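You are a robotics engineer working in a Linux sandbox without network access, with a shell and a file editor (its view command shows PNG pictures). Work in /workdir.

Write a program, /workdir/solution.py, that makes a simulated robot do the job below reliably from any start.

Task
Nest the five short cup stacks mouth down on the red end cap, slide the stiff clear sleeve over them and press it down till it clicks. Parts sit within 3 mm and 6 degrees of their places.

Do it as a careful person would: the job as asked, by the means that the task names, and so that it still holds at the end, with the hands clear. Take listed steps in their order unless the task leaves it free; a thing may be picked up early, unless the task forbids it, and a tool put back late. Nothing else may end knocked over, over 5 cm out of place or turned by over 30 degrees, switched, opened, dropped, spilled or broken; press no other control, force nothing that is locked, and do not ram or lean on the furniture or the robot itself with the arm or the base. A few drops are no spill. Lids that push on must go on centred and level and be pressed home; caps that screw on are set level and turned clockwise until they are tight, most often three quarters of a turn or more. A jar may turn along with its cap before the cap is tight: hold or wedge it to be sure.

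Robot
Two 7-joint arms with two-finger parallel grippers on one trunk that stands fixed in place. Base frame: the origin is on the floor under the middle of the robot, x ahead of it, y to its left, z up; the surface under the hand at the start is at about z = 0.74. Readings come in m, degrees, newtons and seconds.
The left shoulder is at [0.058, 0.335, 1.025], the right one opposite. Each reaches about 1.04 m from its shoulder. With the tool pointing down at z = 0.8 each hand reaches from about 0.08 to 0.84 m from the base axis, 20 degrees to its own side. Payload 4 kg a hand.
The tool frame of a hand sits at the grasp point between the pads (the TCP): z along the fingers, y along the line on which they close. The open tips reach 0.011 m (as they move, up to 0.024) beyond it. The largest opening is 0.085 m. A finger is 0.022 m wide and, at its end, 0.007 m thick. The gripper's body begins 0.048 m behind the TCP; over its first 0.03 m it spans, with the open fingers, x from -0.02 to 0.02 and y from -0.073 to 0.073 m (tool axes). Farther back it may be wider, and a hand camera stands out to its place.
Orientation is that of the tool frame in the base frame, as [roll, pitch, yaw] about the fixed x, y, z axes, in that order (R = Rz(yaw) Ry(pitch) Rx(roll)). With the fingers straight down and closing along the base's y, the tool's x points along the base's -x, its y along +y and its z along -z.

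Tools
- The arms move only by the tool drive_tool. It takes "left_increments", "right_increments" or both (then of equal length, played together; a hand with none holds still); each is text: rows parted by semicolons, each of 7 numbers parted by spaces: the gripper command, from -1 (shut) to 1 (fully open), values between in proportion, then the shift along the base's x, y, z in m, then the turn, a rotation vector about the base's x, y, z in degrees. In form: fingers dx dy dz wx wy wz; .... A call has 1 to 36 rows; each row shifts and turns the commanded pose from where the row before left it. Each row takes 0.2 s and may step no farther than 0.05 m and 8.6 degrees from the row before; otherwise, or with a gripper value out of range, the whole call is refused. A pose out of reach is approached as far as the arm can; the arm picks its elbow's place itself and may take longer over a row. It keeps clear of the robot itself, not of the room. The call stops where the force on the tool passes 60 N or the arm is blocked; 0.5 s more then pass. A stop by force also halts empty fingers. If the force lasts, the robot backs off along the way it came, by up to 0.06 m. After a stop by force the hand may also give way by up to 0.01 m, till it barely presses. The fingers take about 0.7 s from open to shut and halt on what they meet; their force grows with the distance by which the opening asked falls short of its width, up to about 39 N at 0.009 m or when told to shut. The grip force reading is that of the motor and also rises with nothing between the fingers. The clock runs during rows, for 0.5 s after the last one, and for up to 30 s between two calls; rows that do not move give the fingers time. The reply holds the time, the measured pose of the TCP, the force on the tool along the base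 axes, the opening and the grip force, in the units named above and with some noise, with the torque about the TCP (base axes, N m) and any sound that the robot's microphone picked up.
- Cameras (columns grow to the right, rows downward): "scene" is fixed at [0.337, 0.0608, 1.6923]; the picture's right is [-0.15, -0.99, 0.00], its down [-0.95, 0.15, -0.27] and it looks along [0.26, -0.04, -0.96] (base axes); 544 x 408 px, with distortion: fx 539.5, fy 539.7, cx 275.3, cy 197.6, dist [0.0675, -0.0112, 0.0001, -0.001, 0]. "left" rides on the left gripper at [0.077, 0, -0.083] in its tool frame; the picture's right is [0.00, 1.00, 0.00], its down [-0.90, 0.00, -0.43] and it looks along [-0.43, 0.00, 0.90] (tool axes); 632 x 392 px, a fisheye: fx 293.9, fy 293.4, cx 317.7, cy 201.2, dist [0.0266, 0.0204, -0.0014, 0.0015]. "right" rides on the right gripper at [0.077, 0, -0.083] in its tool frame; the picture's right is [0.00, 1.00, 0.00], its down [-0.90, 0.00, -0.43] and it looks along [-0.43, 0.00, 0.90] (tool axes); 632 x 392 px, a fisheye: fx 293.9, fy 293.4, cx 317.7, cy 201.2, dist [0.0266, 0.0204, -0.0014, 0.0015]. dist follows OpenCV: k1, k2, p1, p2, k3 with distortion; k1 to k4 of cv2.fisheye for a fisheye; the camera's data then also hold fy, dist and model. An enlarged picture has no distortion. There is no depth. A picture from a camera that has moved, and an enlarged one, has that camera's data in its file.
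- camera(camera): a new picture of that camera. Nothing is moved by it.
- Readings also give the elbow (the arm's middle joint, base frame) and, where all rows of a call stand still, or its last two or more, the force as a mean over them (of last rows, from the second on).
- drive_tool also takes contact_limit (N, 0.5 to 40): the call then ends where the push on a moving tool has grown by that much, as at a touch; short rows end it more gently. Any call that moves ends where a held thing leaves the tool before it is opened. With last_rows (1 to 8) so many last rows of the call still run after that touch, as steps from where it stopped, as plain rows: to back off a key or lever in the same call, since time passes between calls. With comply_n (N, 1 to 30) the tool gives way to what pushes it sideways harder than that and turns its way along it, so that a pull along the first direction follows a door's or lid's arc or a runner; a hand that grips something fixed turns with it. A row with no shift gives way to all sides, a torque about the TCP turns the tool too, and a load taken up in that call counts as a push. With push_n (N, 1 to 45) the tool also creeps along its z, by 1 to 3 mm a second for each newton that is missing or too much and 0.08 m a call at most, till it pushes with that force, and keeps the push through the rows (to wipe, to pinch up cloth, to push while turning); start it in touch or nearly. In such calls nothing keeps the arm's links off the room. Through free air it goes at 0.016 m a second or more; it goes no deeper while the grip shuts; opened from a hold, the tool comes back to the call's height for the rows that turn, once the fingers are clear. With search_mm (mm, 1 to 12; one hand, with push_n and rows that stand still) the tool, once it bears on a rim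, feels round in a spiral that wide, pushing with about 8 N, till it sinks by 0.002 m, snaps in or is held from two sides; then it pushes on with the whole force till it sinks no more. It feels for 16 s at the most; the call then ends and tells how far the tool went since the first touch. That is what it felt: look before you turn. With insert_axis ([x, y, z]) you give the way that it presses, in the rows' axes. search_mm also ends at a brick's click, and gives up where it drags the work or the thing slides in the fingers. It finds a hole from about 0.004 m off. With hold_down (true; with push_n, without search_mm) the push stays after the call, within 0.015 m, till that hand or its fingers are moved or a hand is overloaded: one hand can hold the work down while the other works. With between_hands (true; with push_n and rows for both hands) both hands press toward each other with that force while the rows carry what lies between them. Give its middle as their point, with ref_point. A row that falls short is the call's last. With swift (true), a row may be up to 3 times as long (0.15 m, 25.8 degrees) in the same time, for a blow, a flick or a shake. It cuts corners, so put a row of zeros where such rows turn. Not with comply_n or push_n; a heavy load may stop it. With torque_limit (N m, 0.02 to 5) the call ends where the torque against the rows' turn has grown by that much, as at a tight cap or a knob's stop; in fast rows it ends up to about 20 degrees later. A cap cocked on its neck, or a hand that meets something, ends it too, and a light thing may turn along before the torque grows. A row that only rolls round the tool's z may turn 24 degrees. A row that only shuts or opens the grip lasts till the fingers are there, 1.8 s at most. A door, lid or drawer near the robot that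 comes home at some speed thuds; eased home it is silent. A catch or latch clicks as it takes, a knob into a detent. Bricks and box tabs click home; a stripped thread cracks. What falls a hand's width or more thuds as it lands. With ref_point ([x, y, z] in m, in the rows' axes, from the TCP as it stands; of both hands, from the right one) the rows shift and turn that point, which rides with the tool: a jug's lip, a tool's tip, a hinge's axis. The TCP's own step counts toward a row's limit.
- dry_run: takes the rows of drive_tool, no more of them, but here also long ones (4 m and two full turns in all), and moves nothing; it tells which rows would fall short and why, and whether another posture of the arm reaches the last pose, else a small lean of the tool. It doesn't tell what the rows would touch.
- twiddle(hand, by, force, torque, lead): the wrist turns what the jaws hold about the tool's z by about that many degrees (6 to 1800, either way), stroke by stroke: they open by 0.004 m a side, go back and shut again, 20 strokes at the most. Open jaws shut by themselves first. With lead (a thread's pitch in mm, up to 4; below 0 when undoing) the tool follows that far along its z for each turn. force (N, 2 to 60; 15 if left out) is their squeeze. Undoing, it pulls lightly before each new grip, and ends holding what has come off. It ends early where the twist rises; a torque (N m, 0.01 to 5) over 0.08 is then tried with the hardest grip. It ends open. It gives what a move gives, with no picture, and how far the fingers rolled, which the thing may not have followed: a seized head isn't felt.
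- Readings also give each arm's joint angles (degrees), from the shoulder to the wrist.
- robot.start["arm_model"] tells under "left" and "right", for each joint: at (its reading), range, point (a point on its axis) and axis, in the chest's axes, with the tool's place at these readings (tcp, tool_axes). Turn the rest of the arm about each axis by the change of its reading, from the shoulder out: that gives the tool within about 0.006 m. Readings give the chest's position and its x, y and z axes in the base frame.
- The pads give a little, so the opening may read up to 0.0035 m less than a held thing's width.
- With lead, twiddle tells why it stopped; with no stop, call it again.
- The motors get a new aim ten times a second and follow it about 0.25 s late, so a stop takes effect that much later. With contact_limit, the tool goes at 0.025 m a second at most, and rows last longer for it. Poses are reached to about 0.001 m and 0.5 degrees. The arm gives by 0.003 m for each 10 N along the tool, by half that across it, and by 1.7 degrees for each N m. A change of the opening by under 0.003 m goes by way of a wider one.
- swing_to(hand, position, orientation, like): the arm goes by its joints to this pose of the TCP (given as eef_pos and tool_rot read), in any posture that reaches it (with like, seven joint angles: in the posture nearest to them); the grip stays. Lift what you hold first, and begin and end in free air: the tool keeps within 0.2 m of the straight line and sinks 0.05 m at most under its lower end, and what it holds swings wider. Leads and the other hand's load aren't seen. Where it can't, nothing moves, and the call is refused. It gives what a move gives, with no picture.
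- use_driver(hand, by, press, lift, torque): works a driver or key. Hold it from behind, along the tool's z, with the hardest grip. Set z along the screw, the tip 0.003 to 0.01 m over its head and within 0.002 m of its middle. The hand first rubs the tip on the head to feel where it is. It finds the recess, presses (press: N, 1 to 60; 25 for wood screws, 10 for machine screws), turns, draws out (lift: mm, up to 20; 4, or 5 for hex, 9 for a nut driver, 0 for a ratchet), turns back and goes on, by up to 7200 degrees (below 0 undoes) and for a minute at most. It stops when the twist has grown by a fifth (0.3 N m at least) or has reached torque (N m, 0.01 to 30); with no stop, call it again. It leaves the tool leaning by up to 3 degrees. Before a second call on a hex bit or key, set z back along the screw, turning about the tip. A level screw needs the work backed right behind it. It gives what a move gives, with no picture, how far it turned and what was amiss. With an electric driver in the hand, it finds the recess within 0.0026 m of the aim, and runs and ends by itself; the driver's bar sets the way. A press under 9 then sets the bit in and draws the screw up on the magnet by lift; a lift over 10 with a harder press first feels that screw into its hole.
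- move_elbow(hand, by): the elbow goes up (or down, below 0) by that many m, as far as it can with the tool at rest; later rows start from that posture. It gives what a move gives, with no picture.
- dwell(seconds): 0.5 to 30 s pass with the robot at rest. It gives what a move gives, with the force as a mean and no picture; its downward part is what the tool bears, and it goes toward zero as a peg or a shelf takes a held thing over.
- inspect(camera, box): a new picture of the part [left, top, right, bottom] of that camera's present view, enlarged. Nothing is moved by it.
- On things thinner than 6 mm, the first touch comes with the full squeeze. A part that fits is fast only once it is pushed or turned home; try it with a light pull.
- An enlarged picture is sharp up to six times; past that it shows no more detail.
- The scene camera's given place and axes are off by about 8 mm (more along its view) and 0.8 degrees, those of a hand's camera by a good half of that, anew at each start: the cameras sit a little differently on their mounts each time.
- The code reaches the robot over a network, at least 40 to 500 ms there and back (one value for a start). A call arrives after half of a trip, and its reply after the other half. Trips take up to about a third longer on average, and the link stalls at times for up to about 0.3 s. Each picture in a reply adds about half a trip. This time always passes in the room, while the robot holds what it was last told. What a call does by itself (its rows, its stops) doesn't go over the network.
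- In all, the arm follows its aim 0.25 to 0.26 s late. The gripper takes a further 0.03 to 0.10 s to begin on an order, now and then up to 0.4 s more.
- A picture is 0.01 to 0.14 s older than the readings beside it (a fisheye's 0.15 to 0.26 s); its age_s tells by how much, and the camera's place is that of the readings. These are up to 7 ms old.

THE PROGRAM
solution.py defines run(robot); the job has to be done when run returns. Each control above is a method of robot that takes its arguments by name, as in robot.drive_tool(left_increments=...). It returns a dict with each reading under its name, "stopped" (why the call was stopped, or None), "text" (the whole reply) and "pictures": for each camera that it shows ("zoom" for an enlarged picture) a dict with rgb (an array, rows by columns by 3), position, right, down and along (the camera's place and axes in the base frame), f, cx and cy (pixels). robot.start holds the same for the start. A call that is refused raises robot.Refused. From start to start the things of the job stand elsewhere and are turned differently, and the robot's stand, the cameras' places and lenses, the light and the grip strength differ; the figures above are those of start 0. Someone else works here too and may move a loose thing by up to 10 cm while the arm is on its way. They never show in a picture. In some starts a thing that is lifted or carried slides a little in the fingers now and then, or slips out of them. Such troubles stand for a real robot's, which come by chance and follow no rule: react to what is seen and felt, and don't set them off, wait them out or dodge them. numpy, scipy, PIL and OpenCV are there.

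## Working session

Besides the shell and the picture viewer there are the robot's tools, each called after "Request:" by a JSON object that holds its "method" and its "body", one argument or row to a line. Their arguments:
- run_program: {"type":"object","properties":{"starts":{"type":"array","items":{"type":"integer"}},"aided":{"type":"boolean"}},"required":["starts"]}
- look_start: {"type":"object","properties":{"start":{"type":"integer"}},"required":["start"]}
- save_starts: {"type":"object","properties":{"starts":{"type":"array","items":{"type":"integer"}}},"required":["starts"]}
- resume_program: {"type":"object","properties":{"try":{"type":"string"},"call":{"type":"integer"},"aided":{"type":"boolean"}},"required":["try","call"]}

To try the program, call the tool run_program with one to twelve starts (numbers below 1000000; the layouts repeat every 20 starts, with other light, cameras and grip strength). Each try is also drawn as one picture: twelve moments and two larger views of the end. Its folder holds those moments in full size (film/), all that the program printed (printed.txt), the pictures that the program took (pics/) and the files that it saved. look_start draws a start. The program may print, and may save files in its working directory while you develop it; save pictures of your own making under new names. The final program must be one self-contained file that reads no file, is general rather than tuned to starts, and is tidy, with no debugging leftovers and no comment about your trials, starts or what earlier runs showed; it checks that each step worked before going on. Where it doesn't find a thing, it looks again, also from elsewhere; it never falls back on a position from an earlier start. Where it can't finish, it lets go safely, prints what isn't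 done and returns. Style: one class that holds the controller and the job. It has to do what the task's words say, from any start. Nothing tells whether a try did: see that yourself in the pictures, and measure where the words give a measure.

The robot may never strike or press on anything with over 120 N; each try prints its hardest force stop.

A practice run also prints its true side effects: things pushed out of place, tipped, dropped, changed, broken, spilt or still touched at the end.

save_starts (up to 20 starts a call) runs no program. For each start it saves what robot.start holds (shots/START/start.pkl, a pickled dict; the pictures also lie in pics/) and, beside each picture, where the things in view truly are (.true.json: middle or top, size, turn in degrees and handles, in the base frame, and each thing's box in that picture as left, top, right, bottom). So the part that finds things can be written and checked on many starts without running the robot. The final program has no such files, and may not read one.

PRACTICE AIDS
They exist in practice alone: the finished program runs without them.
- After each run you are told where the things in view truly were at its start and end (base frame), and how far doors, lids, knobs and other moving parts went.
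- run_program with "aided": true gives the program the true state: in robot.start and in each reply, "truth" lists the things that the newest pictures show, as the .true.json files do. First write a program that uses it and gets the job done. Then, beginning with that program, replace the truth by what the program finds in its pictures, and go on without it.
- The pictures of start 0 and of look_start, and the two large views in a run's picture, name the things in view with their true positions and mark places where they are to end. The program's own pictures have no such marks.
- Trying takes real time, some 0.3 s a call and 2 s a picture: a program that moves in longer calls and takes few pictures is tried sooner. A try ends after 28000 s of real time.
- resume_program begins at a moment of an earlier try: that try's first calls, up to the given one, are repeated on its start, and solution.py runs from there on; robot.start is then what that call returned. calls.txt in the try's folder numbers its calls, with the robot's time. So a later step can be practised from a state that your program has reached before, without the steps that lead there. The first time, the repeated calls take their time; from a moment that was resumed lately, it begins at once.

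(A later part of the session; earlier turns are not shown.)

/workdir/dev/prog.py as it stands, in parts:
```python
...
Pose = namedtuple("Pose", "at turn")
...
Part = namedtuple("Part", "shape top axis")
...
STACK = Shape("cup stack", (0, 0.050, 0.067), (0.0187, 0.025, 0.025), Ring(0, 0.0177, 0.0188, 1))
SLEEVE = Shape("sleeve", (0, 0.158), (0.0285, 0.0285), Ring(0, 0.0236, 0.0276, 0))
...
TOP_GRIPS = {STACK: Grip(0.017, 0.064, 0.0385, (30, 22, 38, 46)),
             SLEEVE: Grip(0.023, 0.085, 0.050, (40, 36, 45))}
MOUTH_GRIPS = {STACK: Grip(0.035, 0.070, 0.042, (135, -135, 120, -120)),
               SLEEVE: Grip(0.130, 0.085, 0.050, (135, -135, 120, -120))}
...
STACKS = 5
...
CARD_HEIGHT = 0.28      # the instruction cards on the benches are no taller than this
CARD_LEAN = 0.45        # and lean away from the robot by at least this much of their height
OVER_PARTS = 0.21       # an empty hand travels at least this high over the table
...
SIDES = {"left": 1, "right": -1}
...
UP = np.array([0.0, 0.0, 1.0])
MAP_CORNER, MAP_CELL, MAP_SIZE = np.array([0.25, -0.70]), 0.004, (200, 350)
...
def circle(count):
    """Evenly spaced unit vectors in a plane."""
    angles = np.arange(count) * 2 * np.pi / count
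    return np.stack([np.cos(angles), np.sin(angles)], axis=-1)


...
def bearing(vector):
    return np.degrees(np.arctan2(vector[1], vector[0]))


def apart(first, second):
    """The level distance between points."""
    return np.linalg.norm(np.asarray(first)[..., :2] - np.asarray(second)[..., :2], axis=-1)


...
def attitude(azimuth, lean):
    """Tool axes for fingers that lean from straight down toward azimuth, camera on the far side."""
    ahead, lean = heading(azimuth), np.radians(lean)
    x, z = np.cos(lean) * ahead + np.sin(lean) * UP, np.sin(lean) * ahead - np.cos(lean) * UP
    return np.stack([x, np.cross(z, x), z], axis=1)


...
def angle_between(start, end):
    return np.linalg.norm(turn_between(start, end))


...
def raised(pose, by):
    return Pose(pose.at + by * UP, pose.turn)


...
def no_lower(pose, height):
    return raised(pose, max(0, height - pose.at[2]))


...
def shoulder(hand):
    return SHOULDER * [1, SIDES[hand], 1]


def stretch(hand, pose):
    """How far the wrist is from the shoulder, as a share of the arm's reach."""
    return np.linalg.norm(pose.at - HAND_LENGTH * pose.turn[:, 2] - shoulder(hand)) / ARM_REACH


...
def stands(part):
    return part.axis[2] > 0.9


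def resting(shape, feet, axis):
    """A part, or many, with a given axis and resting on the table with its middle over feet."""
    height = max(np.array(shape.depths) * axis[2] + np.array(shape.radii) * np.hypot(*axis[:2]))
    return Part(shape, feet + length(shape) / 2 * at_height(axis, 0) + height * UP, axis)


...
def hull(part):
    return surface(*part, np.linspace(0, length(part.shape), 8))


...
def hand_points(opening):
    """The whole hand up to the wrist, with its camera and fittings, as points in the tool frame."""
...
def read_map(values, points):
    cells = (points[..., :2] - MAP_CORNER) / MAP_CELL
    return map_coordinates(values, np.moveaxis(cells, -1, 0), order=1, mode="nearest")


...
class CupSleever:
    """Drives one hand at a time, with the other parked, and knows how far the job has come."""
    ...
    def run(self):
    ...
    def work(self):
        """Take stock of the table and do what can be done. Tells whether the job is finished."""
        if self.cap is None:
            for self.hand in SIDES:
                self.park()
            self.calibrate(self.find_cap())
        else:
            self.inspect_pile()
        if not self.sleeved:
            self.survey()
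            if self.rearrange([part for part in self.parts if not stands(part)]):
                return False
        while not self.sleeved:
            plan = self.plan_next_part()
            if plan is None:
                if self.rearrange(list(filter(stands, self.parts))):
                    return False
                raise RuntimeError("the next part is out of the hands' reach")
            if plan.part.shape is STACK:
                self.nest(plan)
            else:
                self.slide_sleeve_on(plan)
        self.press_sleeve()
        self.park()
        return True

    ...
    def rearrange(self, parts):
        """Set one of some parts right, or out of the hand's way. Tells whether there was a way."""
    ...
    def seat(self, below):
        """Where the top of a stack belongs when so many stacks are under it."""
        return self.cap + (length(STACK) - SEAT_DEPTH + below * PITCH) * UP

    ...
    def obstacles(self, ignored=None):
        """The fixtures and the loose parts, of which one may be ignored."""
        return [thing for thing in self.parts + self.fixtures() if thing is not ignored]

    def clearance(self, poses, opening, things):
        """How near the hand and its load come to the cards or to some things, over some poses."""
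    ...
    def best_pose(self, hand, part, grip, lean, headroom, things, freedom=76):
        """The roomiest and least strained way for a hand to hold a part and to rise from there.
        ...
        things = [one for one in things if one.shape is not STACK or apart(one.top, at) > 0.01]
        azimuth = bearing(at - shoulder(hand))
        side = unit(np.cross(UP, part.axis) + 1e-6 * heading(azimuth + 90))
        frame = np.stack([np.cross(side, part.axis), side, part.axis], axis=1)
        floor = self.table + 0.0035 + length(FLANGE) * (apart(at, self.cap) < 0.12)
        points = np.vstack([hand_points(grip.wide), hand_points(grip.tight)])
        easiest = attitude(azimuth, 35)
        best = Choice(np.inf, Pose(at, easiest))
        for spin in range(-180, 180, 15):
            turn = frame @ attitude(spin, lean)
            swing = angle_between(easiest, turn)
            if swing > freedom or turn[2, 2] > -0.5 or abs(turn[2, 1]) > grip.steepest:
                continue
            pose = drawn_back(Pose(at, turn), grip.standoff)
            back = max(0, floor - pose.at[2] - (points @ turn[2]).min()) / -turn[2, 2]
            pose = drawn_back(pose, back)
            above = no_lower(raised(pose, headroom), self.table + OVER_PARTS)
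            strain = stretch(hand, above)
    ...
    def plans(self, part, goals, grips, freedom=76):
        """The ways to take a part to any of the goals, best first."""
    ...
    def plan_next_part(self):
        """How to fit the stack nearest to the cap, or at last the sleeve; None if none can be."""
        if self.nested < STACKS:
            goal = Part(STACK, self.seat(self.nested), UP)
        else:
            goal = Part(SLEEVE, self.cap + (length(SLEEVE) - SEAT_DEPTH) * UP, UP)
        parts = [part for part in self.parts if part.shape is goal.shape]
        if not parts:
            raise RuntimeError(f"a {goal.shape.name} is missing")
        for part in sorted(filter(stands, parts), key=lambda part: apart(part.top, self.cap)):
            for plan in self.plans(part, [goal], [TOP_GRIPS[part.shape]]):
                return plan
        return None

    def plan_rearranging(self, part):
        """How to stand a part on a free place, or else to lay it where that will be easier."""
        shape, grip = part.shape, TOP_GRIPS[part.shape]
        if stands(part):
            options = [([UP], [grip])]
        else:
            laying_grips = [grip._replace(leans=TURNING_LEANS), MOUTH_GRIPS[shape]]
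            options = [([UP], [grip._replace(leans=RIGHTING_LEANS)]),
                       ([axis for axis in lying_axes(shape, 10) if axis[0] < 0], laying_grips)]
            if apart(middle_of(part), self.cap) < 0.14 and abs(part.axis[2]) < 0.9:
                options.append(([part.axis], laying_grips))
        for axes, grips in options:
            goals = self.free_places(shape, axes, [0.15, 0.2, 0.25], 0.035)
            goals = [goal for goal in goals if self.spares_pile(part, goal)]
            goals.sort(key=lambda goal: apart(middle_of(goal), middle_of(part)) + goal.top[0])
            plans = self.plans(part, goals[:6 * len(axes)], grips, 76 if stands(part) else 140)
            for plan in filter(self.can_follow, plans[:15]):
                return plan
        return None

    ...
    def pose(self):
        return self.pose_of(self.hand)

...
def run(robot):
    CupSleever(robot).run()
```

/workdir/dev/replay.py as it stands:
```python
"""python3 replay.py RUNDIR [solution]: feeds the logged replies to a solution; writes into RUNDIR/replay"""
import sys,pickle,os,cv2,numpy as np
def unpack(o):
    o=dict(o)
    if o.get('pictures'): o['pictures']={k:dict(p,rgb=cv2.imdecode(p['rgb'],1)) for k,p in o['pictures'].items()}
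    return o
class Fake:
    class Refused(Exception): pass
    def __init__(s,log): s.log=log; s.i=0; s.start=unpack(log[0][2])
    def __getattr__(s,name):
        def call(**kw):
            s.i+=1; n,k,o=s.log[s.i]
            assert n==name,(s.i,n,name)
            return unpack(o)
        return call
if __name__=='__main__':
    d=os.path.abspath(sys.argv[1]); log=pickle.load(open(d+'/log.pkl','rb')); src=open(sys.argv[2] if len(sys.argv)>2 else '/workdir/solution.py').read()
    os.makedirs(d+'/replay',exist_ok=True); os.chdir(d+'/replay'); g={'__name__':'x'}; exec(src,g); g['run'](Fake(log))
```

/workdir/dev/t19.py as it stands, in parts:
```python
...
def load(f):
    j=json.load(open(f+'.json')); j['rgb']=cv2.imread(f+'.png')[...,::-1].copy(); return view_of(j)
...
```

```bash
cd /workdir/runs; ls 031_start343/film; ls -d *start3 *start103 *start203 *start323 *start43 2>/dev/null; for d in *start203 *start323 *start103; do echo $d; grep "cand cup" $d/trace.txt | head -5; grep "plan " $d/trace.txt; done; ls ../shots | head -50
```

```text
00_0s.png
01_50s.png
02_92s.png
03_150s.png
04_223s.png
05_314s.png
06_434s.png
07_600s.png
08_834s.png
09_984s.png
10_1151s.png
11_1281s.png
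007_start43
009_start103
012_start3
014_start203
024_start323
014_start203
[ 51 100.7]    cand cup stack 0.97 [665. 185. 807.] [0. 0. 1.]
[ 51 100.7]    cand cup stack 0.97 [519. -25. 807.] [0. 0. 1.]
[ 51 100.7]    cand cup stack 0.99 [645.  74. 807.] [0. 0. 1.]
[ 51 100.7]    cand cup stack 0.89 [ 584. -301.  807.] [0. 0. 1.]
[ 51 100.7]    cand cup stack 0.72 [856. 198. 807.] [0. 0. 1.]
[ 51 100.7]    plan left cost 0.8 top [645.2  74.  806.6] az -24/-48 lean 30
[ 76 146.4]    plan left cost 0.6 top [518.8 -24.8 806.6] az -38/-48 lean 30
[102 190.9]    plan left cost 0.4 top [664.8 185.2 806.6] az -14/-48 lean 30
[128 237.2]    plan right cost 1.5 top [ 584.  -300.8  806.6] az 4/39 lean 22
[161 302.4]    plan right cost 0.0 top [ 634.  -158.   897.6] az 17/8 lean 40
[194 357.4]    plan left cost 6.7 top [855.6 198.  806.6] az -40/-33 lean 30
[224 415.8]    plan right cost 0.2 top [ 610.8 -254.   897.6] az 8/24 lean 40
024_start323
009_start103
[ 53  81.4]    cand cup stack 0.78 [ 582. -300.  806.] [0. 0. 1.]
[ 53  81.4]    cand cup stack 0.91 [644.  75. 806.] [0. 0. 1.]
[ 53  81.4]    cand cup stack 0.89 [516. -24. 806.] [0. 0. 1.]
[ 53  81.4]    cand cup stack 0.85 [663. 186. 806.] [0. 0. 1.]
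[ 53  81.4]    cand cup stack 0.62 [854. 200. 806.] [0. 0. 1.]
[ 53  81.4] plan left nested 0
[ 53  81.4]    plan left cost 0.8 top [644.   74.7 805.7] az -24/-48 lean 30
[ 85 127.9] plan right nested 0
[ 85 127.9]    plan left cost 1.0 top [647.3  72.  805.7] az -24/-48 lean 30
[111 169.9] plan left nested 1
[111 169.9]    plan left cost 0.6 top [516.7 -24.  805.7] az -38/-48 lean 30
[138 207.9] plan left nested 2
[138 207.9]    plan left cost 0.4 top [662.7 186.  805.7] az -14/-48 lean 30
[164 246.7] plan left nested 3
[164 246.7]    plan right cost 1.3 top [ 581.3 -301.4  805.7] az 4/39 lean 22
[193 294.3] plan right nested 4
[193 294.3]    plan left cost 7.0 top [854.  200.7 805.7] az -40/-48 lean 30
[224 346.8] plan left nested 5
[224 346.8]    plan right cost 0.2 top [ 632.  -158.   896.7] az 17/24 lean 40
0
1
10
11
12
13
14
15
16
17
18
19
2
3
4
5
6
7
8
9grep: 024_start323/trace.txt: No such file or directory
grep: 024_start323/trace.txt: No such file or directory
```

```bash
cd /workdir; python3 - <<'E'
import json,glob
for s in (3,):
    for f in sorted(glob.glob(f'shots/{s}/pics/*scene.true.json')):
        d=json.load(open(f)); 
        for t in (d if isinstance(d,list) else d.get('things',d)): print(t)
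E
cat > dev/t22.py <<'E'
import sys,pickle,os
sys.path.insert(0,'/workdir/dev')
from replay import *
import prog
from prog import *
np.set_printoptions(precision=3,suppress=True,linewidth=200)
d=sys.argv[1]; stop=int(sys.argv[2])
log=pickle.load(open(d+'/log.pkl','rb'))
F=Fake(log); C=CupSleever(F)
class Stop(Exception): pass
o=CupSleever.plan_next_part
def g(self):
    if F.i>=stop: raise Stop
    return o(self)
CupSleever.plan_next_part=g
try: C.run()
except Stop: pass
C.robot=None; C.first_views=None; C.readings={k:v for k,v in C.readings.items() if k not in('pictures','truth')}
st=dict(C.__dict__); st['parts']=[(p.shape.name,p.top,p.axis) for p in C.parts]; st['tried']=[tuple(p) for p in C.tried]; st['haven']=None
pickle.dump(st,open(sys.argv[3],'wb'))
print(st['parts'])
E
cd dev; time python3 t22.py ../runs/031_start343 208 /tmp/s343.pkl
```

```text
{'name': 'five-cup stack', 'centre': [0.517, -0.026, 0.773], 'size': [0.05, 0.05, 0.067], 'yaw': 109.0, 'tilt': 0, 'foot_top_z': [0.74, 0.807], 'box': [351, 270, 388, 326]}
{'name': 'five-cup stack', 'centre': [0.662, 0.184, 0.773], 'size': [0.05, 0.05, 0.067], 'yaw': -29.0, 'tilt': 0, 'foot_top_z': [0.74, 0.807], 'box': [171, 275, 208, 334]}
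{'name': 'five-cup stack', 'centre': [0.644, 0.073, 0.773], 'size': [0.05, 0.05, 0.067], 'yaw': -37.0, 'tilt': 0, 'foot_top_z': [0.74, 0.807], 'box': [243, 263, 277, 316]}
{'name': 'five-cup stack', 'centre': [0.853, 0.198, 0.773], 'size': [0.05, 0.05, 0.067], 'yaw': -12.0, 'tilt': 0, 'foot_top_z': [0.74, 0.807], 'box': [103, 248, 136, 296]}
{'name': 'five-cup stack', 'centre': [0.582, -0.301, 0.773], 'size': [0.05, 0.05, 0.067], 'yaw': 179.0, 'tilt': 0, 'foot_top_z': [0.74, 0.807], 'box': [426, 230, 456, 272]}
{'name': 'stiff clear sleeve', 'centre': [0.632, -0.157, 0.819], 'size': [0.057, 0.057, 0.158], 'yaw': -11.0, 'tilt': 0, 'foot_top_z': [0.74, 0.898], 'box': [351, 185, 387, 281]}
{'name': 'red sleeve end cap', 'centre': [0.67, -0.065, 0.756], 'size': [0.064, 0.064, 0.017], 'yaw': -90.0, 'tilt': 0, 'foot_top_z': [0.748, 0.765], 'box': [295, 265, 333, 283]}
{'name': 'sleeving leaflet', 'centre': [0.874, -0.065, 0.873], 'size': [0.42, 0.193, 0.265], 'yaw': -90.0, 'tilt': 0, 'foot_top_z': [0.74, 1.005], 'box': [121, 114, 351, 296]}
{'name': 'blue hose plug', 'centre': [0.495, -0.607, 0.748], 'size': [0.016, 0.016, 0.05], 'yaw': -180.0, 'tilt': 90, 'foot_top_z': [0.74, 0.756]}
Setback: a cup stack is no longer where it was.
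Setback: the cup stack slipped out of the fingers.
[('sleeve', array([ 0.635, -0.157,  0.897]), array([0., 0., 1.])), ('cup stack', array([0.855, 0.198, 0.806]), array([0., 0., 1.]))]
real	0m39.501s
user	0m35.202s
sys	0m4.416s
```

View /workdir/runs/031_start343/film/08_834s.png

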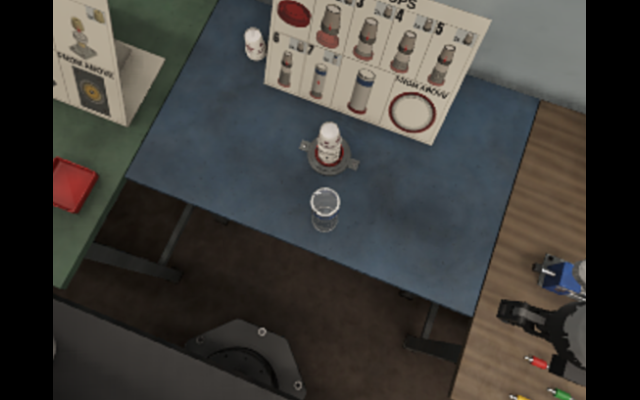

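```bash
cd /workdir/dev; cat > t23.py <<'E'
import sys,pickle
from prog import *
np.set_printoptions(precision=3,suppress=True,linewidth=200)
st=pickle.load(open(sys.argv[1],'rb'))
C=CupSleever.__new__(CupSleever); C.__dict__.update(st)
C.parts=[Part({'sleeve':SLEEVE,'cup stack':STACK}[n],t,a) for n,t,a in st['parts']]; C.tried=[Pose(*p) for p in st['tried']]
part=[p for p in C.parts if p.shape is STACK][0]; grip=TOP_GRIPS[STACK]
img=np.clip(C.room/0.05,0,1)*255; img=np.dstack([img,img,C.ever_bare*128+127*(img>0)]).astype(np.uint8)
i,j=((part.top[:2]-MAP_CORNER)/MAP_CELL).astype(int); cv2.circle(img,(int(j),int(i)),6,(0,0,255),1)
cv2.imwrite('a.png',cv2.resize(img[::-1,::-1],None,fx=3,fy=3,interpolation=cv2.INTER_NEAREST))
hand='left'
for lean in (22,30,38,46,55):
    at=part.top-grip.depth*part.axis; azimuth=bearing(at-shoulder(hand)); easiest=attitude(azimuth,35)
    for az in range(-90,60,15):
        turn=attitude(azimuth+az,lean); pose=Pose(at,turn); above=no_lower(raised(pose,0.07),C.table+OVER_PARTS)
        pts=hand_points(grip.wide); cloud=pose.at+pts@turn.T; h=cloud[:,2]-C.table
        walls=np.maximum(read_map(C.room,cloud-np.outer(h,[CARD_LEAN,0,0])),h-CARD_HEIGHT); k=walls.argmin()
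        print(lean,az,f'swing {angle_between(easiest,turn):.0f} strain {stretch(hand,above):.3f} {stretch(hand,pose):.3f} gap {walls.min()*1e3:.1f}',pts[k],cloud[k])
print(C.plans(part,[Part(STACK,C.seat(4),UP)],[grip])[:2])
E
python3 t23.py /tmp/s343.pkl
```

```text
22 -90 swing 91 strain 1.172 1.137 gap 0.0 [ 0.087 -0.014 -0.081] [0.86  0.146 0.897]
22 -75 swing 76 strain 1.131 1.095 gap 0.0 [ 0.096 -0.014 -0.091] [0.874 0.144 0.909]
22 -60 swing 61 strain 1.092 1.054 gap 0.0 [ 0.096 -0.014 -0.081] [0.888 0.148 0.9  ]
22 -45 swing 47 strain 1.057 1.018 gap 0.0 [ 0.096  0.005 -0.081] [0.885 0.147 0.9  ]
22 -30 swing 33 strain 1.029 0.989 gap 0.0 [ 0.018  0.063 -0.021] [0.821 0.144 0.815]
22 -15 swing 20 strain 1.012 0.971 gap 0.0 [ 0.018  0.054 -0.037] [0.835 0.148 0.83 ]
22 0 swing 13 strain 1.006 0.964 gap 0.0 [-0.009  0.054 -0.021] [0.83  0.148 0.805]
22 15 swing 20 strain 1.012 0.971 gap 0.0 [-0.018  0.054 -0.045] [0.826 0.141 0.824]
22 30 swing 33 strain 1.029 0.989 gap 0.0 [-0.02   0.04  -0.058] [0.831 0.146 0.836]
22 45 swing 47 strain 1.057 1.018 gap 0.0 [-0.02   0.03  -0.069] [0.836 0.148 0.845]
30 -90 swing 90 strain 1.174 1.144 gap 0.0 [-0.046  0.019 -0.218] [0.861 0.348 0.955]
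30 -75 swing 75 strain 1.120 1.088 gap 0.0 [-0.05   0.    -0.218] [0.841 0.35  0.953]
30 -60 swing 60 strain 1.066 1.033 gap 0.0 [-0.05   0.    -0.236] [0.799 0.349 0.968]
30 -45 swing 45 strain 1.018 0.984 gap 0.0 [-0.046 -0.019 -0.272] [0.769 0.353 1.001]
30 -30 swing 30 strain 0.980 0.944 gap 1.2 [ 0.018  0.063 -0.021] [0.818 0.146 0.816]
30 -15 swing 16 strain 0.955 0.918 gap 0.0 [ 0.018  0.054 -0.021] [0.837 0.147 0.816]
30 0 swing 5 strain 0.946 0.909 gap 0.0 [ 0.     0.054 -0.021] [0.835 0.147 0.807]
30 15 swing 16 strain 0.955 0.918 gap 0.0 [-0.018  0.054 -0.045] [0.822 0.141 0.819]
30 30 swing 30 strain 0.980 0.944 gap 0.0 [-0.02   0.04  -0.048] [0.83  0.146 0.821]
30 45 swing 45 strain 1.018 0.984 gap 0.0 [-0.02   0.03  -0.069] [0.83  0.144 0.839]
38 -90 swing 90 strain 1.177 1.154 gap 0.0 [-0.035  0.035 -0.2  ] [0.846 0.353 0.925]
38 -75 swing 75 strain 1.110 1.085 gap 0.0 [-0.05   0.    -0.182] [0.841 0.349 0.902]
38 -60 swing 60 strain 1.043 1.017 gap 0.0 [-0.05  0.   -0.2 ] [0.799 0.35  0.916]
38 -45 swing 45 strain 0.982 0.954 gap 0.0 [-0.046 -0.019 -0.218] [0.772 0.348 0.932]
38 -30 swing 30 strain 0.933 0.904 gap 0.0 [-0.035 -0.035 -0.272] [0.727 0.35  0.982]
38 -15 swing 15 strain 0.901 0.870 gap 0.0 [ 0.     0.063 -0.021] [0.817 0.146 0.805]
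38 0 swing 3 strain 0.889 0.858 gap 0.0 [ 0.     0.054 -0.021] [0.833 0.147 0.805]
38 15 swing 15 strain 0.901 0.870 gap 0.0 [-0.018  0.054 -0.045] [0.818 0.141 0.813]
38 30 swing 30 strain 0.933 0.904 gap 0.0 [-0.02   0.04  -0.058] [0.82  0.143 0.823]
38 45 swing 45 strain 0.982 0.954 gap 0.0 [-0.02   0.03  -0.069] [0.825 0.14  0.831]
46 -90 swing 91 strain 1.181 1.165 gap 0.0 [-0.046  0.019 -0.164] [0.861 0.349 0.87 ]
46 -75 swing 76 strain 1.102 1.085 gap 0.0 [-0.05   0.    -0.164] [0.841 0.35  0.867]
46 -60 swing 61 strain 1.023 1.005 gap 0.0 [-0.05   0.    -0.182] [0.797 0.353 0.879]
46 -45 swing 46 strain 0.950 0.931 gap 0.0 [-0.046 -0.019 -0.2  ] [0.769 0.353 0.895]
46 -30 swing 32 strain 0.890 0.869 gap 0.0 [-0.035 -0.035 -0.236] [0.728 0.349 0.928]
46 -15 swing 19 strain 0.850 0.829 gap 0.0 [0.011 0.046 0.017] [0.854 0.148 0.785]
46 0 swing 11 strain 0.836 0.814 gap 0.0 [ 0.     0.054 -0.021] [0.831 0.148 0.803]
46 15 swing 19 strain 0.850 0.829 gap 0.0 [-0.018  0.054 -0.045] [0.815 0.14  0.807]
46 30 swing 32 strain 0.890 0.869 gap 0.0 [-0.02   0.04  -0.048] [0.823 0.144 0.808]
46 45 swing 46 strain 0.950 0.931 gap 0.0 [-0.02   0.03  -0.069] [0.82  0.137 0.822]
55 -90 swing 92 strain 1.185 1.180 gap 0.0 [-0.019  0.046 -0.164] [0.834 0.349 0.867]
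55 -75 swing 77 strain 1.095 1.089 gap 0.0 [-0.035  0.035 -0.164] [0.805 0.349 0.854]
55 -60 swing 63 strain 1.005 0.998 gap 0.0 [-0.05   0.    -0.164] [0.798 0.351 0.842]
55 -45 swing 49 strain 0.920 0.912 gap 0.0 [-0.046 -0.019 -0.182] [0.769 0.352 0.856]
55 -30 swing 36 strain 0.848 0.841 gap 0.0 [-0.035 -0.035 -0.218] [0.725 0.352 0.885]
55 -15 swing 25 strain 0.801 0.792 gap 0.0 [0.011 0.046 0.017] [0.854 0.148 0.788]
55 0 swing 20 strain 0.784 0.775 gap 0.0 [ 0.     0.054 -0.021] [0.829 0.148 0.801]
55 15 swing 25 strain 0.801 0.792 gap 0.0 [-0.018  0.054 -0.045] [0.813 0.14  0.8  ]
55 30 swing 36 strain 0.848 0.841 gap 0.0 [-0.02   0.04  -0.058] [0.813 0.14  0.806]
55 45 swing 49 strain 0.920 0.912 gap 0.0 [-0.02   0.02  -0.058] [0.818 0.147 0.806]
[]
```

View /workdir/dev/a.png

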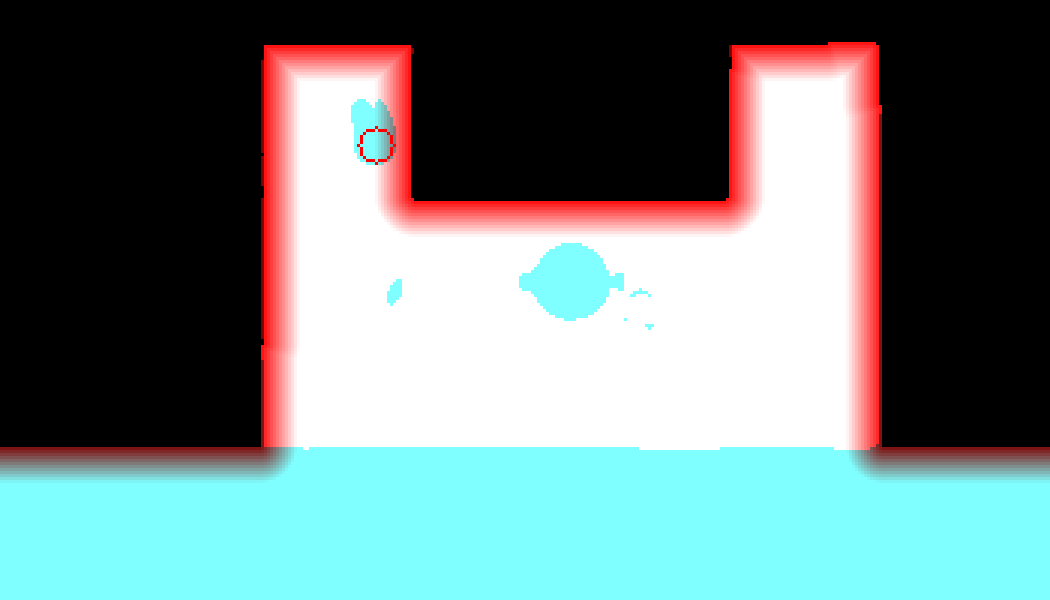

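```bash
cd /workdir/dev; nproc; cat > t24.py <<'E'
"""coverage of standing picks: python3 t24.py state.pkl stack|sleeve"""
import os; os.environ['OMP_NUM_THREADS']='1'; os.environ['OPENBLAS_NUM_THREADS']='1'
import sys,pickle
from multiprocessing import Pool
from prog import *
cv2.setNumThreads(1)
st=pickle.load(open(sys.argv[1],'rb'))
C=CupSleever.__new__(CupSleever); C.__dict__.update(st); C.parts=[]; C.tried=[]; C.load=None
shape={'stack':STACK,'sleeve':SLEEVE}[sys.argv[2]]
g=TOP_GRIPS[shape]
G=[g, g._replace(wide=0.054 if shape is STACK else 0.070)]
def f(xy):
    part=resting(shape,np.array([*xy,C.table]),UP)
    if read_map(C.room,hull(part)).min()<0.004 or apart(part.top,C.cap)<0.075: return ' '
    for k,grip in enumerate(G):
        for hand in sorted(SIDES,key=lambda h:-SIDES[h]*xy[1]):
            for lean in grip.leans:
                if C.best_pose(hand,part,grip,lean,0.07,C.obstacles()).cost<np.inf: return '.o'[k]
    return '#'
xs=np.arange(0.95,0.60,-0.01); ys=np.arange(0.34,-0.48,-0.01)
with Pool() as p: r=p.map(f,[(x,y) for x in xs for y in ys],chunksize=8)
for i,x in enumerate(xs): print(f'{x:.2f}',''.join(r[i*len(ys):(i+1)*len(ys)]))
E
time python3 t24.py /tmp/s343.pkl stack; time python3 t24.py /tmp/s343.pkl sleeve
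python3 - <<'E'
import json,glob,numpy as np
# how near to the card do the layouts put parts?
for s in range(20):
    T={}
    for f in glob.glob(f'/workdir/shots/{s}/pics/*.true.json'):
        d=json.load(open(f))
        for t in (d if isinstance(d,list) else d.get('things',d)): T[(t['name'],tuple(np.round(t['centre'],2)))]=t
    card=[t for t in T.values() if t['name']=='sleeving leaflet'][0]; c=np.array(card['centre'][:2]); h=np.array([card['size'][1],card['size'][0]])/2
    out=[]
    for t in T.values():
        if 'five' in t['name'] or 'clear' in t['name']:
            p=np.array(t['centre'][:2]); d=np.linalg.norm(np.maximum(abs(p-c)-h,0)); out.append((round(d,3),t['name'][0],p.tolist()))
    print(s,c,sorted(out)[:2], 'maxx',max(o[2][0] for o in out))
E
```

```text
2
0.95    ###.......####                                                ###........o##   
0.94    ##........####                                                ###.........##   
0.93    ##.........###                                                ###.........o#   
0.92    ##o........###                                                ###.........o#   
0.91    ##o........###                                                ##o.........o#   
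0.90    #o.........###                                                ##o.........o##  
0.89    #o.........###                                                ##o..........##  
0.88    #o.........###                                                ##o..........##  
0.87    #o.........o##                                                ##o..........##  
0.86    #o.........o##                                                ##o..........##  
0.85    #o..........##                                                #............##  
0.84    #...........##                                                #.............#  
0.83    #...........##                                                #.............#  
0.82    #...........##                                                #.............#  
0.81    #............#                                                ..............#  
0.80    #.............                                                ..............#  
0.79    #.............                                                ..............#  
0.78    ..............                                                ..............#  
0.77    ..............                                               ................  
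0.76    ...............                                             .................  
0.75    ..................................o######oo..................................  
0.74    ...................................      o...................................  
0.73    .................................          ..................................  
0.72    ................................            .................................  
0.71    ................................            .................................  
0.70    ...............................              ................................  
0.69    ...............................              ................................  
0.68    ...............................              ................................  
0.67    ..............................               ................................  
0.66    ...............................              ................................  
0.65    ...............................              ................................  
0.64    ...............................              ................................  
0.63    ................................            .................................  
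0.62    ................................            .................................  
0.61    ..................................        ...................................  
0.95    ###o......###                                                 ###o.......###   
0.94    ###.......###                                                 ###.........##   
0.93    ###.......###                                                 ###.........##   
0.92    ###.......###                                                 ###.........##   
0.91    ###........##                                                 ###.........##   
0.90    ##.........##                                                 ###.........##   
0.89    ##.........##                                                 ##o..........#   
0.88    ##.........##                                                 ##...........#   
0.87    ##.........##                                                 #............#   
0.86    ##...........                                                 .............#   
0.85    ##...........                                                 .............#   
0.84    #............                                                 ..............   
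0.83    #............                                                 ..............   
0.82    #............                                                 ..............   
0.81    #............                                                 ..............   
0.80    #............                                                 ..............   
0.79    #............                                                 ..............   
0.78    ..............                                                ..............   
0.77    ..............                                               ...............   
0.76    ...............                                             ................   
0.75    .................                                          .................   
0.74    ...................................      ...................................   
0.73    .................................          .................................   
0.72    ................................            ................................   
0.71    ................................            ................................   
0.70    ...............................              ...............................   
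0.69    ...............................              ...............................   
0.68    ...............................              ...............................   
0.67    ..............................               ...............................   
0.66    ...............................              ...............................   
0.65    ...............................              ...............................   
0.64    ...............................              ...............................   
0.63    ................................            ................................   
0.62    ................................            ................................   
0.61    ..................................        ..................................   
real	0m29.886s
user	0m58.743s
sys	0m0.122s

real	0m20.354s
user	0m39.782s
sys	0m0.135s
Traceback (most recent call last):
  File "<stdin>", line 8, in <module>
IndexError: list index out of range
```

```bash
cd /workdir/dev; python3 - <<'E'
import json,glob,numpy as np
for s in range(20):
    T={}
    for f in glob.glob(f'/workdir/shots/{s}/pics/*.true.json'):
        d=json.load(open(f))
        for t in (d if isinstance(d,list) else d.get('things',d)): T[(t['name'],tuple(np.round(t['centre'],2)))]=t
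    cards=[t for t in T.values() if t['name']=='sleeving leaflet']
    if not cards: print(s,'no card',{t['name'] for t in T.values() if 'leaflet' in t['name']}); continue
    card=cards[0]; c=np.array(card['centre'][:2]); h=np.array([card['size'][1],card['size'][0]])/2
    out=[]
    for t in T.values():
        if 'five' in t['name'] or 'clear' in t['name']:
            p=np.array(t['centre'][:2]); d=np.linalg.norm(np.maximum(abs(p-c)-h,0)); out.append((float(round(d,3)),t['name'][0],p.tolist()))
    print(s,c,sorted(out)[:2], 'maxx',max(o[2][0] for o in out), 'y-range', round(min(o[2][1] for o in out)-c[1],3), round(max(o[2][1] for o in out)-c[1],3))
E
grep -h "   plan " ../runs/0{14,25,31}_*/trace.txt | awk '{for(i=1;i<=NF;i++) if($i=="cost" && $(i+1)>3) print}' | cut -c1-120
```

```text
0 no card set()
1 no card set()
2 no card set()
3 [ 0.874 -0.065] [(0.053, 'f', [0.853, 0.198]), (0.122, 'f', [0.662, 0.184])] maxx 0.853 y-range -0.236 0.263
4 [ 0.845 -0.202] [(0.11, 'f', [0.64, 0.027]), (0.111, 'f', [0.85, 0.119])] maxx 0.85 y-range -0.033 0.377
5 no card set()
6 no card {'curling punch leaflet'}
7 [0.874 0.035] [(0.061, 'f', [0.717, 0.249]), (0.106, 's', [0.672, -0.186])] maxx 0.717 y-range -0.246 0.311
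8 [ 0.889 -0.11 ] [(0.115, 'f', [0.768, 0.212]), (0.121, 'f', [0.671, 0.089])] maxx 0.768 y-range -0.026 0.354
9 no card set()
10 no card set()
11 [ 0.791 -0.024] [(0.08, 'f', [0.689, 0.266]), (0.142, 'f', [0.553, -0.076])] maxx 0.766 y-range -0.052 0.406
12 no card set()
13 no card set()
14 no card set()
15 no card {'curling punch leaflet'}
16 [ 0.844 -0.016] [(0.066, 'f', [0.749, 0.26]), (0.096, 'f', [0.651, 0.154])] maxx 0.749 y-range -0.101 0.286
17 [0.924 0.035] [(0.107, 'f', [0.721, 0.153]), (0.118, 'f', [0.715, 0.279])] maxx 0.721 y-range -0.146 0.343
18 no card set()
19 [ 0.907 -0.093] [(0.071, 'f', [0.74, -0.009]), (0.114, 's', [0.712, -0.361])] maxx 0.74 y-range -0.268 0.291
[103 218.9]    plan right cost 8.8 top [480.8 -42.2 757.4] az -69/35 lean 47
[194 357.4]    plan left cost 6.7 top [855.6 198.  806.6] az -40/-33 lean 30
[271 482.2]    plan right cost 8.5 top [760.  -38.9 767.8] az 69/108 lean 30
[324 612.0]    plan left cost 9.4 top [531.4 168.5 767.8] az -72/61 lean 40
[386 747.3]    plan left cost 8.3 top [480.6  22.4 757.9] az -28/97 lean 55
[432 868.1]    plan left cost 12.5 top [516.9 170.  757.9] az -81/-32 lean 39
[476 974.6]    plan left cost 6.6 top [526.6 -56.9 757.9] az -19/-108 lean 38
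[523 1100.8]    plan right cost 9.1 top [ 541.1 -183.4  757.9] az 71/-127 lean 55
[644 1358.8]    plan left cost 5.6 top [513.7  93.8 757.9] az -12/-108 lean 38
[690 1500.3]    plan right cost 8.8 top [ 514.3 -140.6  757.9] az 71/-127 lean 55
[793 1734.9]    plan right cost 8.9 top [ 562.2 -108.3  757.9] az 29/36 lean 27
[845 1863.6]    plan right cost 7.6 top [523.1   5.5 757.9] az 38/-127 lean 55
[949 2089.9]    plan left cost 12.9 top [620.   58.4 757.9] az -93/-72 lean 7
[994 2210.6]    plan right cost 9.0 top [516.3 -79.4 757.9] az -71/36 lean 47
[1041 2329.4]    plan left cost 10.9 top [526.  -63.6 757.9] az -90/-7 lean 7
[1086 2444.5]    plan right cost 9.9 top [ 544.3 -195.8  757.9] az -71/26 lean 47
[1128 2546.2]    plan right cost 10.3 top [ 546.7 -200.5  757.9] az -72/30 lean 39
[ 52 100.8]    plan left cost 7.1 top [460.  152.8 806.1] az -24/-99 lean 30
[ 78 143.8]    plan left cost 7.4 top [553.2 -76.  806.1] az -25/-99 lean 38
[110 212.1]    plan left cost 6.7 top [689.2 267.2 806.1] az -6/-99 lean 38
[ 52  95.2]    plan left cost 6.6 top [460.  152.  805.3] az -24/-99 lean 30
[ 77 136.2]    plan left cost 7.3 top [554.  -76.  805.3] az -25/-99 lean 38
[115 209.3]    plan left cost 7.1 top [526.8 153.2 805.3] az -36/-99 lean 30
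[139 250.7]    plan left cost 10.3 top [546.  223.6 805.3] az -73/-99 lean 30
[167 298.8]    plan left cost 6.6 top [690.8 267.2 805.3] az -6/-99 lean 38
[122 272.8]    plan left cost 4.0 top [ 583.2 -300.8  806. ] az -50/-48 lean 38
[511 1118.8]    plan left cost 7.0 top [854.  198.8 806. ] az -40/-33 lean 30
[202 332.0]    plan left cost 6.3 top [638.3  59.  756.8] az -71/-36 lean 7
[246 426.0]    plan left cost 8.7 top [526.7  -6.3 756.8] az -38/77 lean 55
```

```bash
cd /workdir/dev; cp prog.py prog_v8.py; python3 - <<'E'
s=open('prog.py').read()
def rep(a,b):
    global s
    assert s.count(a)==1,(s.count(a),a); s=s.replace(a,b)
rep('''MOUTH_GRIPS = {STACK''','''NARROW_GRIPS = {STACK: TOP_GRIPS[STACK]._replace(wide=0.054),
                SLEEVE: TOP_GRIPS[SLEEVE]._replace(wide=0.070)}
MOUTH_GRIPS = {STACK''')
rep('''                if self.rearrange(list(filter(stands, self.parts))):
''','''                if self.rearrange(list(filter(self.may_hinder, self.parts))):
''')
rep('''        for spin in range(-180, 180, 15):
''','''        for spin in np.arange(-180, 180, 7.5):
''')
rep('''        for part in sorted(filter(stands, parts), key=lambda part: apart(part.top, self.cap)):
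            for plan in self.plans(part, [goal], [TOP_GRIPS[part.shape]]):
                return plan
        return None
''','''        parts = sorted(filter(stands, parts), key=lambda part: apart(part.top, self.cap))
        for grips, part in product((TOP_GRIPS, NARROW_GRIPS), parts):
            for plan in self.plans(part, [goal], [grips[part.shape]]):
                return plan
        return None

    def may_hinder(self, part):
        """Whether a standing part is wanted next, or is close to such a part or to the cap."""
        wanted = STACK if self.nested < STACKS else SLEEVE
        spots = [self.cap] + [other.top for other in self.parts if other.shape is wanted]
        return stands(part) and apart(spots, part.top).min() < 0.14
''')
rep('''            options = [([UP], [grip])]
''','''            options = [([UP], [grip]), ([UP], [NARROW_GRIPS[shape]])]
''')
open('prog.py','w').write(s)
E
python3 t24.py /tmp/s343.pkl stack | head -22; ls -d ../runs/*start331 ../runs/*start211; git -C /workdir status 2>/dev/null | head -1; sed 's/^import prog$/import prog_v8 as prog/; s/^from prog import/from prog_v8 import/' t22.py > t22b.py; python3 t22b.py ../runs/025_start331 40 /tmp/s331.pkl
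```

```text
0.95    ###.......o###                                                ##o.........##   
0.94    ##........o###                                                ##o.........##   
0.93    ##.........###                                                ##o.........o#   
0.92    ##.........###                                                ##o.........o#   
0.91    ##.........###                                                ##o.........o#   
0.90    #o.........###                                                ##o.........o##  
0.89    #o.........###                                                ##o..........##  
0.88    #o.........###                                                ##o..........##  
0.87    #..........o##                                                ##o..........##  
0.86    #..........o##                                                ##...........##  
0.85    #...........##                                                #............##  
0.84    #...........##                                                #.............#  
0.83    #...........##                                                #.............#  
0.82    #............#                                                ..............#  
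0.81    #.............                                                ..............#  
0.80    #.............                                                ..............#  
0.79    #.............                                                ..............#  
0.78    ..............                                                ..............#  
0.77    ..............                                               ................  
0.76    ...............                                             .................  
0.75    ..................................o######o...................................  
0.74    ...................................      ....................................  
../runs/014_start211
../runs/025_start331
[('cup stack', array([0.69 , 0.267, 0.805]), array([0., 0., 1.])), ('cup stack', array([0.46 , 0.152, 0.805]), array([0., 0., 1.])), ('cup stack', array([0.535, 0.284, 0.805]), array([0., 0., 1.])), ('sleeve', array([0.537, 0.062, 0.896]), array([0., 0., 1.])), ('cup stack', array([ 0.554, -0.076,  0.805]), array([0., 0., 1.])), ('cup stack', array([0.767, 0.383, 0.805]), array([0., 0., 1.]))]
```

```bash
cd /workdir/dev; cat > t25.py <<'E'
import sys,pickle,time
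from prog import *
np.set_printoptions(precision=3,suppress=True,linewidth=200)
def load(f):
    st=pickle.load(open(f,'rb'))
    C=CupSleever.__new__(CupSleever); C.__dict__.update(st)
    C.parts=[Part({'sleeve':SLEEVE,'cup stack':STACK}[n],t,a) for n,t,a in st['parts']]; C.tried=[Pose(*p) for p in st['tried']]; return C
C=load('/tmp/s343.pkl'); P=list(C.parts)
for dx in (-.003,0,.003):
  for dy in range(2,-9,-2):
    C.parts=[P[0],P[1]._replace(top=P[1].top+[dx,dy/1e3,0])]; t=time.time(); p=C.plan_next_part()
    print(dx,dy,p and (p.hand,round(p.cost,1),p.grip.wide,round(1e3*C.clearance([p.pick],p.grip.wide,C.obstacles(p.part)),1)),f'{time.time()-t:.1f}s')
C=load('/tmp/s331.pkl'); print(C.cap); P=list(C.parts); cap=C.cap.copy()
for dx in (0,.004,.008,.012,.016,.02,.03):
  C.cap=cap+[dx,0,0]; out=[]
  for n in range(6):
    C.nested=n; C.parts=P if n<5 else [P[3]]; p=C.plan_next_part()
    out.append(p and (p.hand[0],float(round(p.cost,1)),p.grip.wide,float(round(1e3*C.clearance([p.place],p.grip.wide,[]),1))))
  print(dx,out)
E
python3 t25.py
```

```text
-0.003 2 ('left', np.float64(6.3), 0.064, np.float64(4.5)) 0.3s
-0.003 0 ('left', np.float64(6.9), 0.064, np.float64(3.1)) 0.2s
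-0.003 -2 None 0.4s
-0.003 -4 ('left', np.float64(7.2), 0.054, np.float64(3.5)) 0.4s
-0.003 -6 None 0.4s
-0.003 -8 None 0.4s
0 2 ('left', np.float64(6.8), 0.054, np.float64(3.3)) 0.4s
0 0 None 0.4s
0 -2 None 0.4s
0 -4 ('left', np.float64(7.3), 0.054, np.float64(3.5)) 0.4s
0 -6 None 0.4s
0 -8 None 0.4s
0.003 2 ('left', np.float64(6.9), 0.054, np.float64(3.2)) 0.4s
0.003 0 None 0.4s
0.003 -2 None 0.4s
0.003 -4 None 0.4s
0.003 -6 None 0.4s
0.003 -8 None 0.4s
[0.619 0.085 0.763]Traceback (most recent call last):
  File "/workdir/dev/t25.py", line 18, in <module>
    out.append(p and (p.hand[0],float(round(p.cost,1)),p.grip.wide,float(round(1e3*C.clearance([p.place],p.grip.wide,[]),1))))
                                                                                   ~~~~~~~~~~~^^^^^^^^^^^^^^^^^^^^^^^^^^
  File "/workdir/dev/prog.py", line 892, in clearance
    return min(np.maximum(walls, heights - CARD_HEIGHT).min(), *gaps)
TypeError: 'numpy.float64' object is not iterable
```

```bash
cd /workdir/dev; sed -i 's/grip=TOP_GRIPS\[STACK\]/grip=NARROW_GRIPS[STACK]/; s/for lean in (22,30,38,46,55)/for lean in (26,30,34,38,42,46,55)/; s/range(-90,60,15)/np.arange(-45,-5,7.5)/' t23.py; python3 t23.py /tmp/s343.pkl; python3 - <<'E'
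import json,glob
for f in glob.glob('/workdir/shots/3/pics/*.true.json'):
    d=json.load(open(f))
    for t in (d if isinstance(d,list) else d.get('things',d)):
        if 'leaflet' in t['name']: print(t)
E
```

```text
26 -45.0 swing 46 strain 1.037 1.000 gap 0.5 [ 0.096  0.014 -0.081] [0.873 0.148 0.904]
26 -37.5 swing 39 strain 1.020 0.982 gap 3.2 [ 0.096  0.014 -0.081] [0.879 0.151 0.904]
26 -30.0 swing 31 strain 1.004 0.966 gap 0.2 [ 0.018  0.058 -0.018] [0.824 0.148 0.813]
26 -22.5 swing 24 strain 0.992 0.953 gap 0.0 [ 0.018  0.058 -0.026] [0.828 0.146 0.821]
26 -15.0 swing 17 strain 0.983 0.944 gap 0.0 [ 0.009  0.058 -0.026] [0.827 0.147 0.817]
26 -7.5 swing 12 strain 0.978 0.938 gap 0.0 [-0.009  0.058 -0.018] [0.822 0.147 0.802]
30 -45.0 swing 45 strain 1.018 0.984 gap 0.0 [-0.046 -0.019 -0.272] [0.769 0.353 1.001]
30 -37.5 swing 38 strain 0.998 0.962 gap 1.1 [-0.046 -0.019 -0.29 ] [0.743 0.347 1.017]
30 -30.0 swing 30 strain 0.980 0.944 gap 1.3 [ 0.018  0.058 -0.018] [0.823 0.149 0.814]
30 -22.5 swing 23 strain 0.966 0.929 gap 0.0 [ 0.018  0.058 -0.026] [0.826 0.148 0.821]
30 -15.0 swing 16 strain 0.955 0.918 gap 0.0 [ 0.009  0.058 -0.026] [0.826 0.148 0.816]
30 -7.5 swing 9 strain 0.949 0.911 gap 0.0 [-0.009  0.058 -0.018] [0.821 0.148 0.8  ]
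34 -45.0 swing 45 strain 1.000 0.968 gap 0.0 [-0.046 -0.019 -0.236] [0.772 0.348 0.959]
34 -37.5 swing 38 strain 0.976 0.944 gap 0.0 [-0.046 -0.019 -0.272] [0.74  0.351 0.989]
34 -30.0 swing 30 strain 0.956 0.923 gap 0.4 [-0.035 -0.035 -0.29 ] [0.73  0.348 1.01 ]
34 -22.5 swing 23 strain 0.940 0.906 gap 0.0 [ 0.018  0.058 -0.018] [0.828 0.146 0.814]
34 -15.0 swing 15 strain 0.927 0.893 gap 0.0 [ 0.009  0.058 -0.018] [0.828 0.147 0.809]
34 -7.5 swing 8 strain 0.920 0.886 gap 0.0 [-0.009  0.058 -0.018] [0.821 0.148 0.799]
38 -45.0 swing 45 strain 0.982 0.954 gap 0.0 [-0.046 -0.019 -0.218] [0.772 0.348 0.932]
38 -37.5 swing 38 strain 0.956 0.927 gap 0.0 [-0.035 -0.035 -0.236] [0.763 0.349 0.953]
38 -30.0 swing 30 strain 0.933 0.904 gap 0.0 [-0.035 -0.035 -0.272] [0.727 0.35  0.982]
38 -22.5 swing 23 strain 0.914 0.884 gap 0.0 [ 0.018  0.058 -0.018] [0.826 0.147 0.815]
38 -15.0 swing 15 strain 0.901 0.870 gap 0.0 [ 0.009  0.058 -0.018] [0.827 0.147 0.809]
38 -7.5 swing 8 strain 0.892 0.861 gap 0.0 [ 0.     0.058 -0.026] [0.822 0.147 0.81 ]
42 -45.0 swing 46 strain 0.966 0.942 gap 0.0 [-0.035 -0.035 -0.2  ] [0.791 0.349 0.914]
42 -37.5 swing 38 strain 0.936 0.912 gap 0.0 [-0.035 -0.035 -0.218] [0.764 0.348 0.927]
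42 -30.0 swing 31 strain 0.911 0.886 gap 0.0 [-0.035 -0.035 -0.254] [0.727 0.351 0.954]
42 -22.5 swing 24 strain 0.890 0.864 gap 0.0 [-0.019 -0.046 -0.308] [0.693 0.355 1.005]
42 -15.0 swing 17 strain 0.875 0.848 gap 0.0 [ 0.009  0.058 -0.018] [0.825 0.148 0.809]
42 -7.5 swing 10 strain 0.865 0.839 gap 0.0 [ 0.     0.058 -0.026] [0.821 0.148 0.809]
46 -45.0 swing 46 strain 0.950 0.931 gap 0.0 [-0.046 -0.019 -0.2  ] [0.769 0.353 0.895]
46 -37.5 swing 39 strain 0.918 0.898 gap 0.0 [-0.046 -0.019 -0.218] [0.741 0.35  0.907]
46 -30.0 swing 32 strain 0.890 0.869 gap 0.0 [-0.035 -0.035 -0.236] [0.728 0.349 0.928]
46 -22.5 swing 25 strain 0.867 0.846 gap 0.0 [-0.019 -0.046 -0.272] [0.703 0.349 0.964]
46 -15.0 swing 19 strain 0.850 0.829 gap 0.0 [ 0.018  0.058 -0.018] [0.83  0.146 0.815]
46 -7.5 swing 13 strain 0.840 0.818 gap 0.0 [ 0.     0.058 -0.018] [0.825 0.147 0.802]
55 -45.0 swing 49 strain 0.920 0.912 gap 0.0 [-0.046 -0.019 -0.182] [0.769 0.352 0.856]
55 -37.5 swing 42 strain 0.882 0.874 gap 0.0 [-0.046 -0.019 -0.2  ] [0.74  0.351 0.866]
55 -30.0 swing 36 strain 0.848 0.841 gap 0.0 [-0.035 -0.035 -0.218] [0.725 0.352 0.885]
55 -22.5 swing 30 strain 0.821 0.813 gap 0.0 [-0.035 -0.035 -0.254] [0.681 0.35  0.906]
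55 -15.0 swing 25 strain 0.801 0.792 gap 0.0 [ 0.018  0.058 -0.018] [0.826 0.147 0.814]
55 -7.5 swing 21 strain 0.788 0.779 gap 0.0 [ 0.     0.058 -0.018] [0.823 0.147 0.8  ]
[]
{'name': 'sleeving leaflet', 'centre': [0.874, -0.065, 0.873], 'size': [0.42, 0.193, 0.265], 'yaw': -90.0, 'tilt': 0, 'foot_top_z': [0.74, 1.005], 'box': [121, 114, 351, 296]}
{'name': 'sleeving leaflet', 'centre': [0.874, -0.065, 0.873], 'size': [0.42, 0.193, 0.265], 'yaw': -90.0, 'tilt': 0, 'foot_top_z': [0.74, 1.005], 'box': [290, 289, 556, 500]}
{'name': 'sleeving leaflet', 'centre': [0.874, -0.065, 0.873], 'size': [0.42, 0.193, 0.265], 'yaw': -90.0, 'tilt': 0, 'foot_top_z': [0.74, 1.005], 'box': [101, 273, 361, 484]}
```

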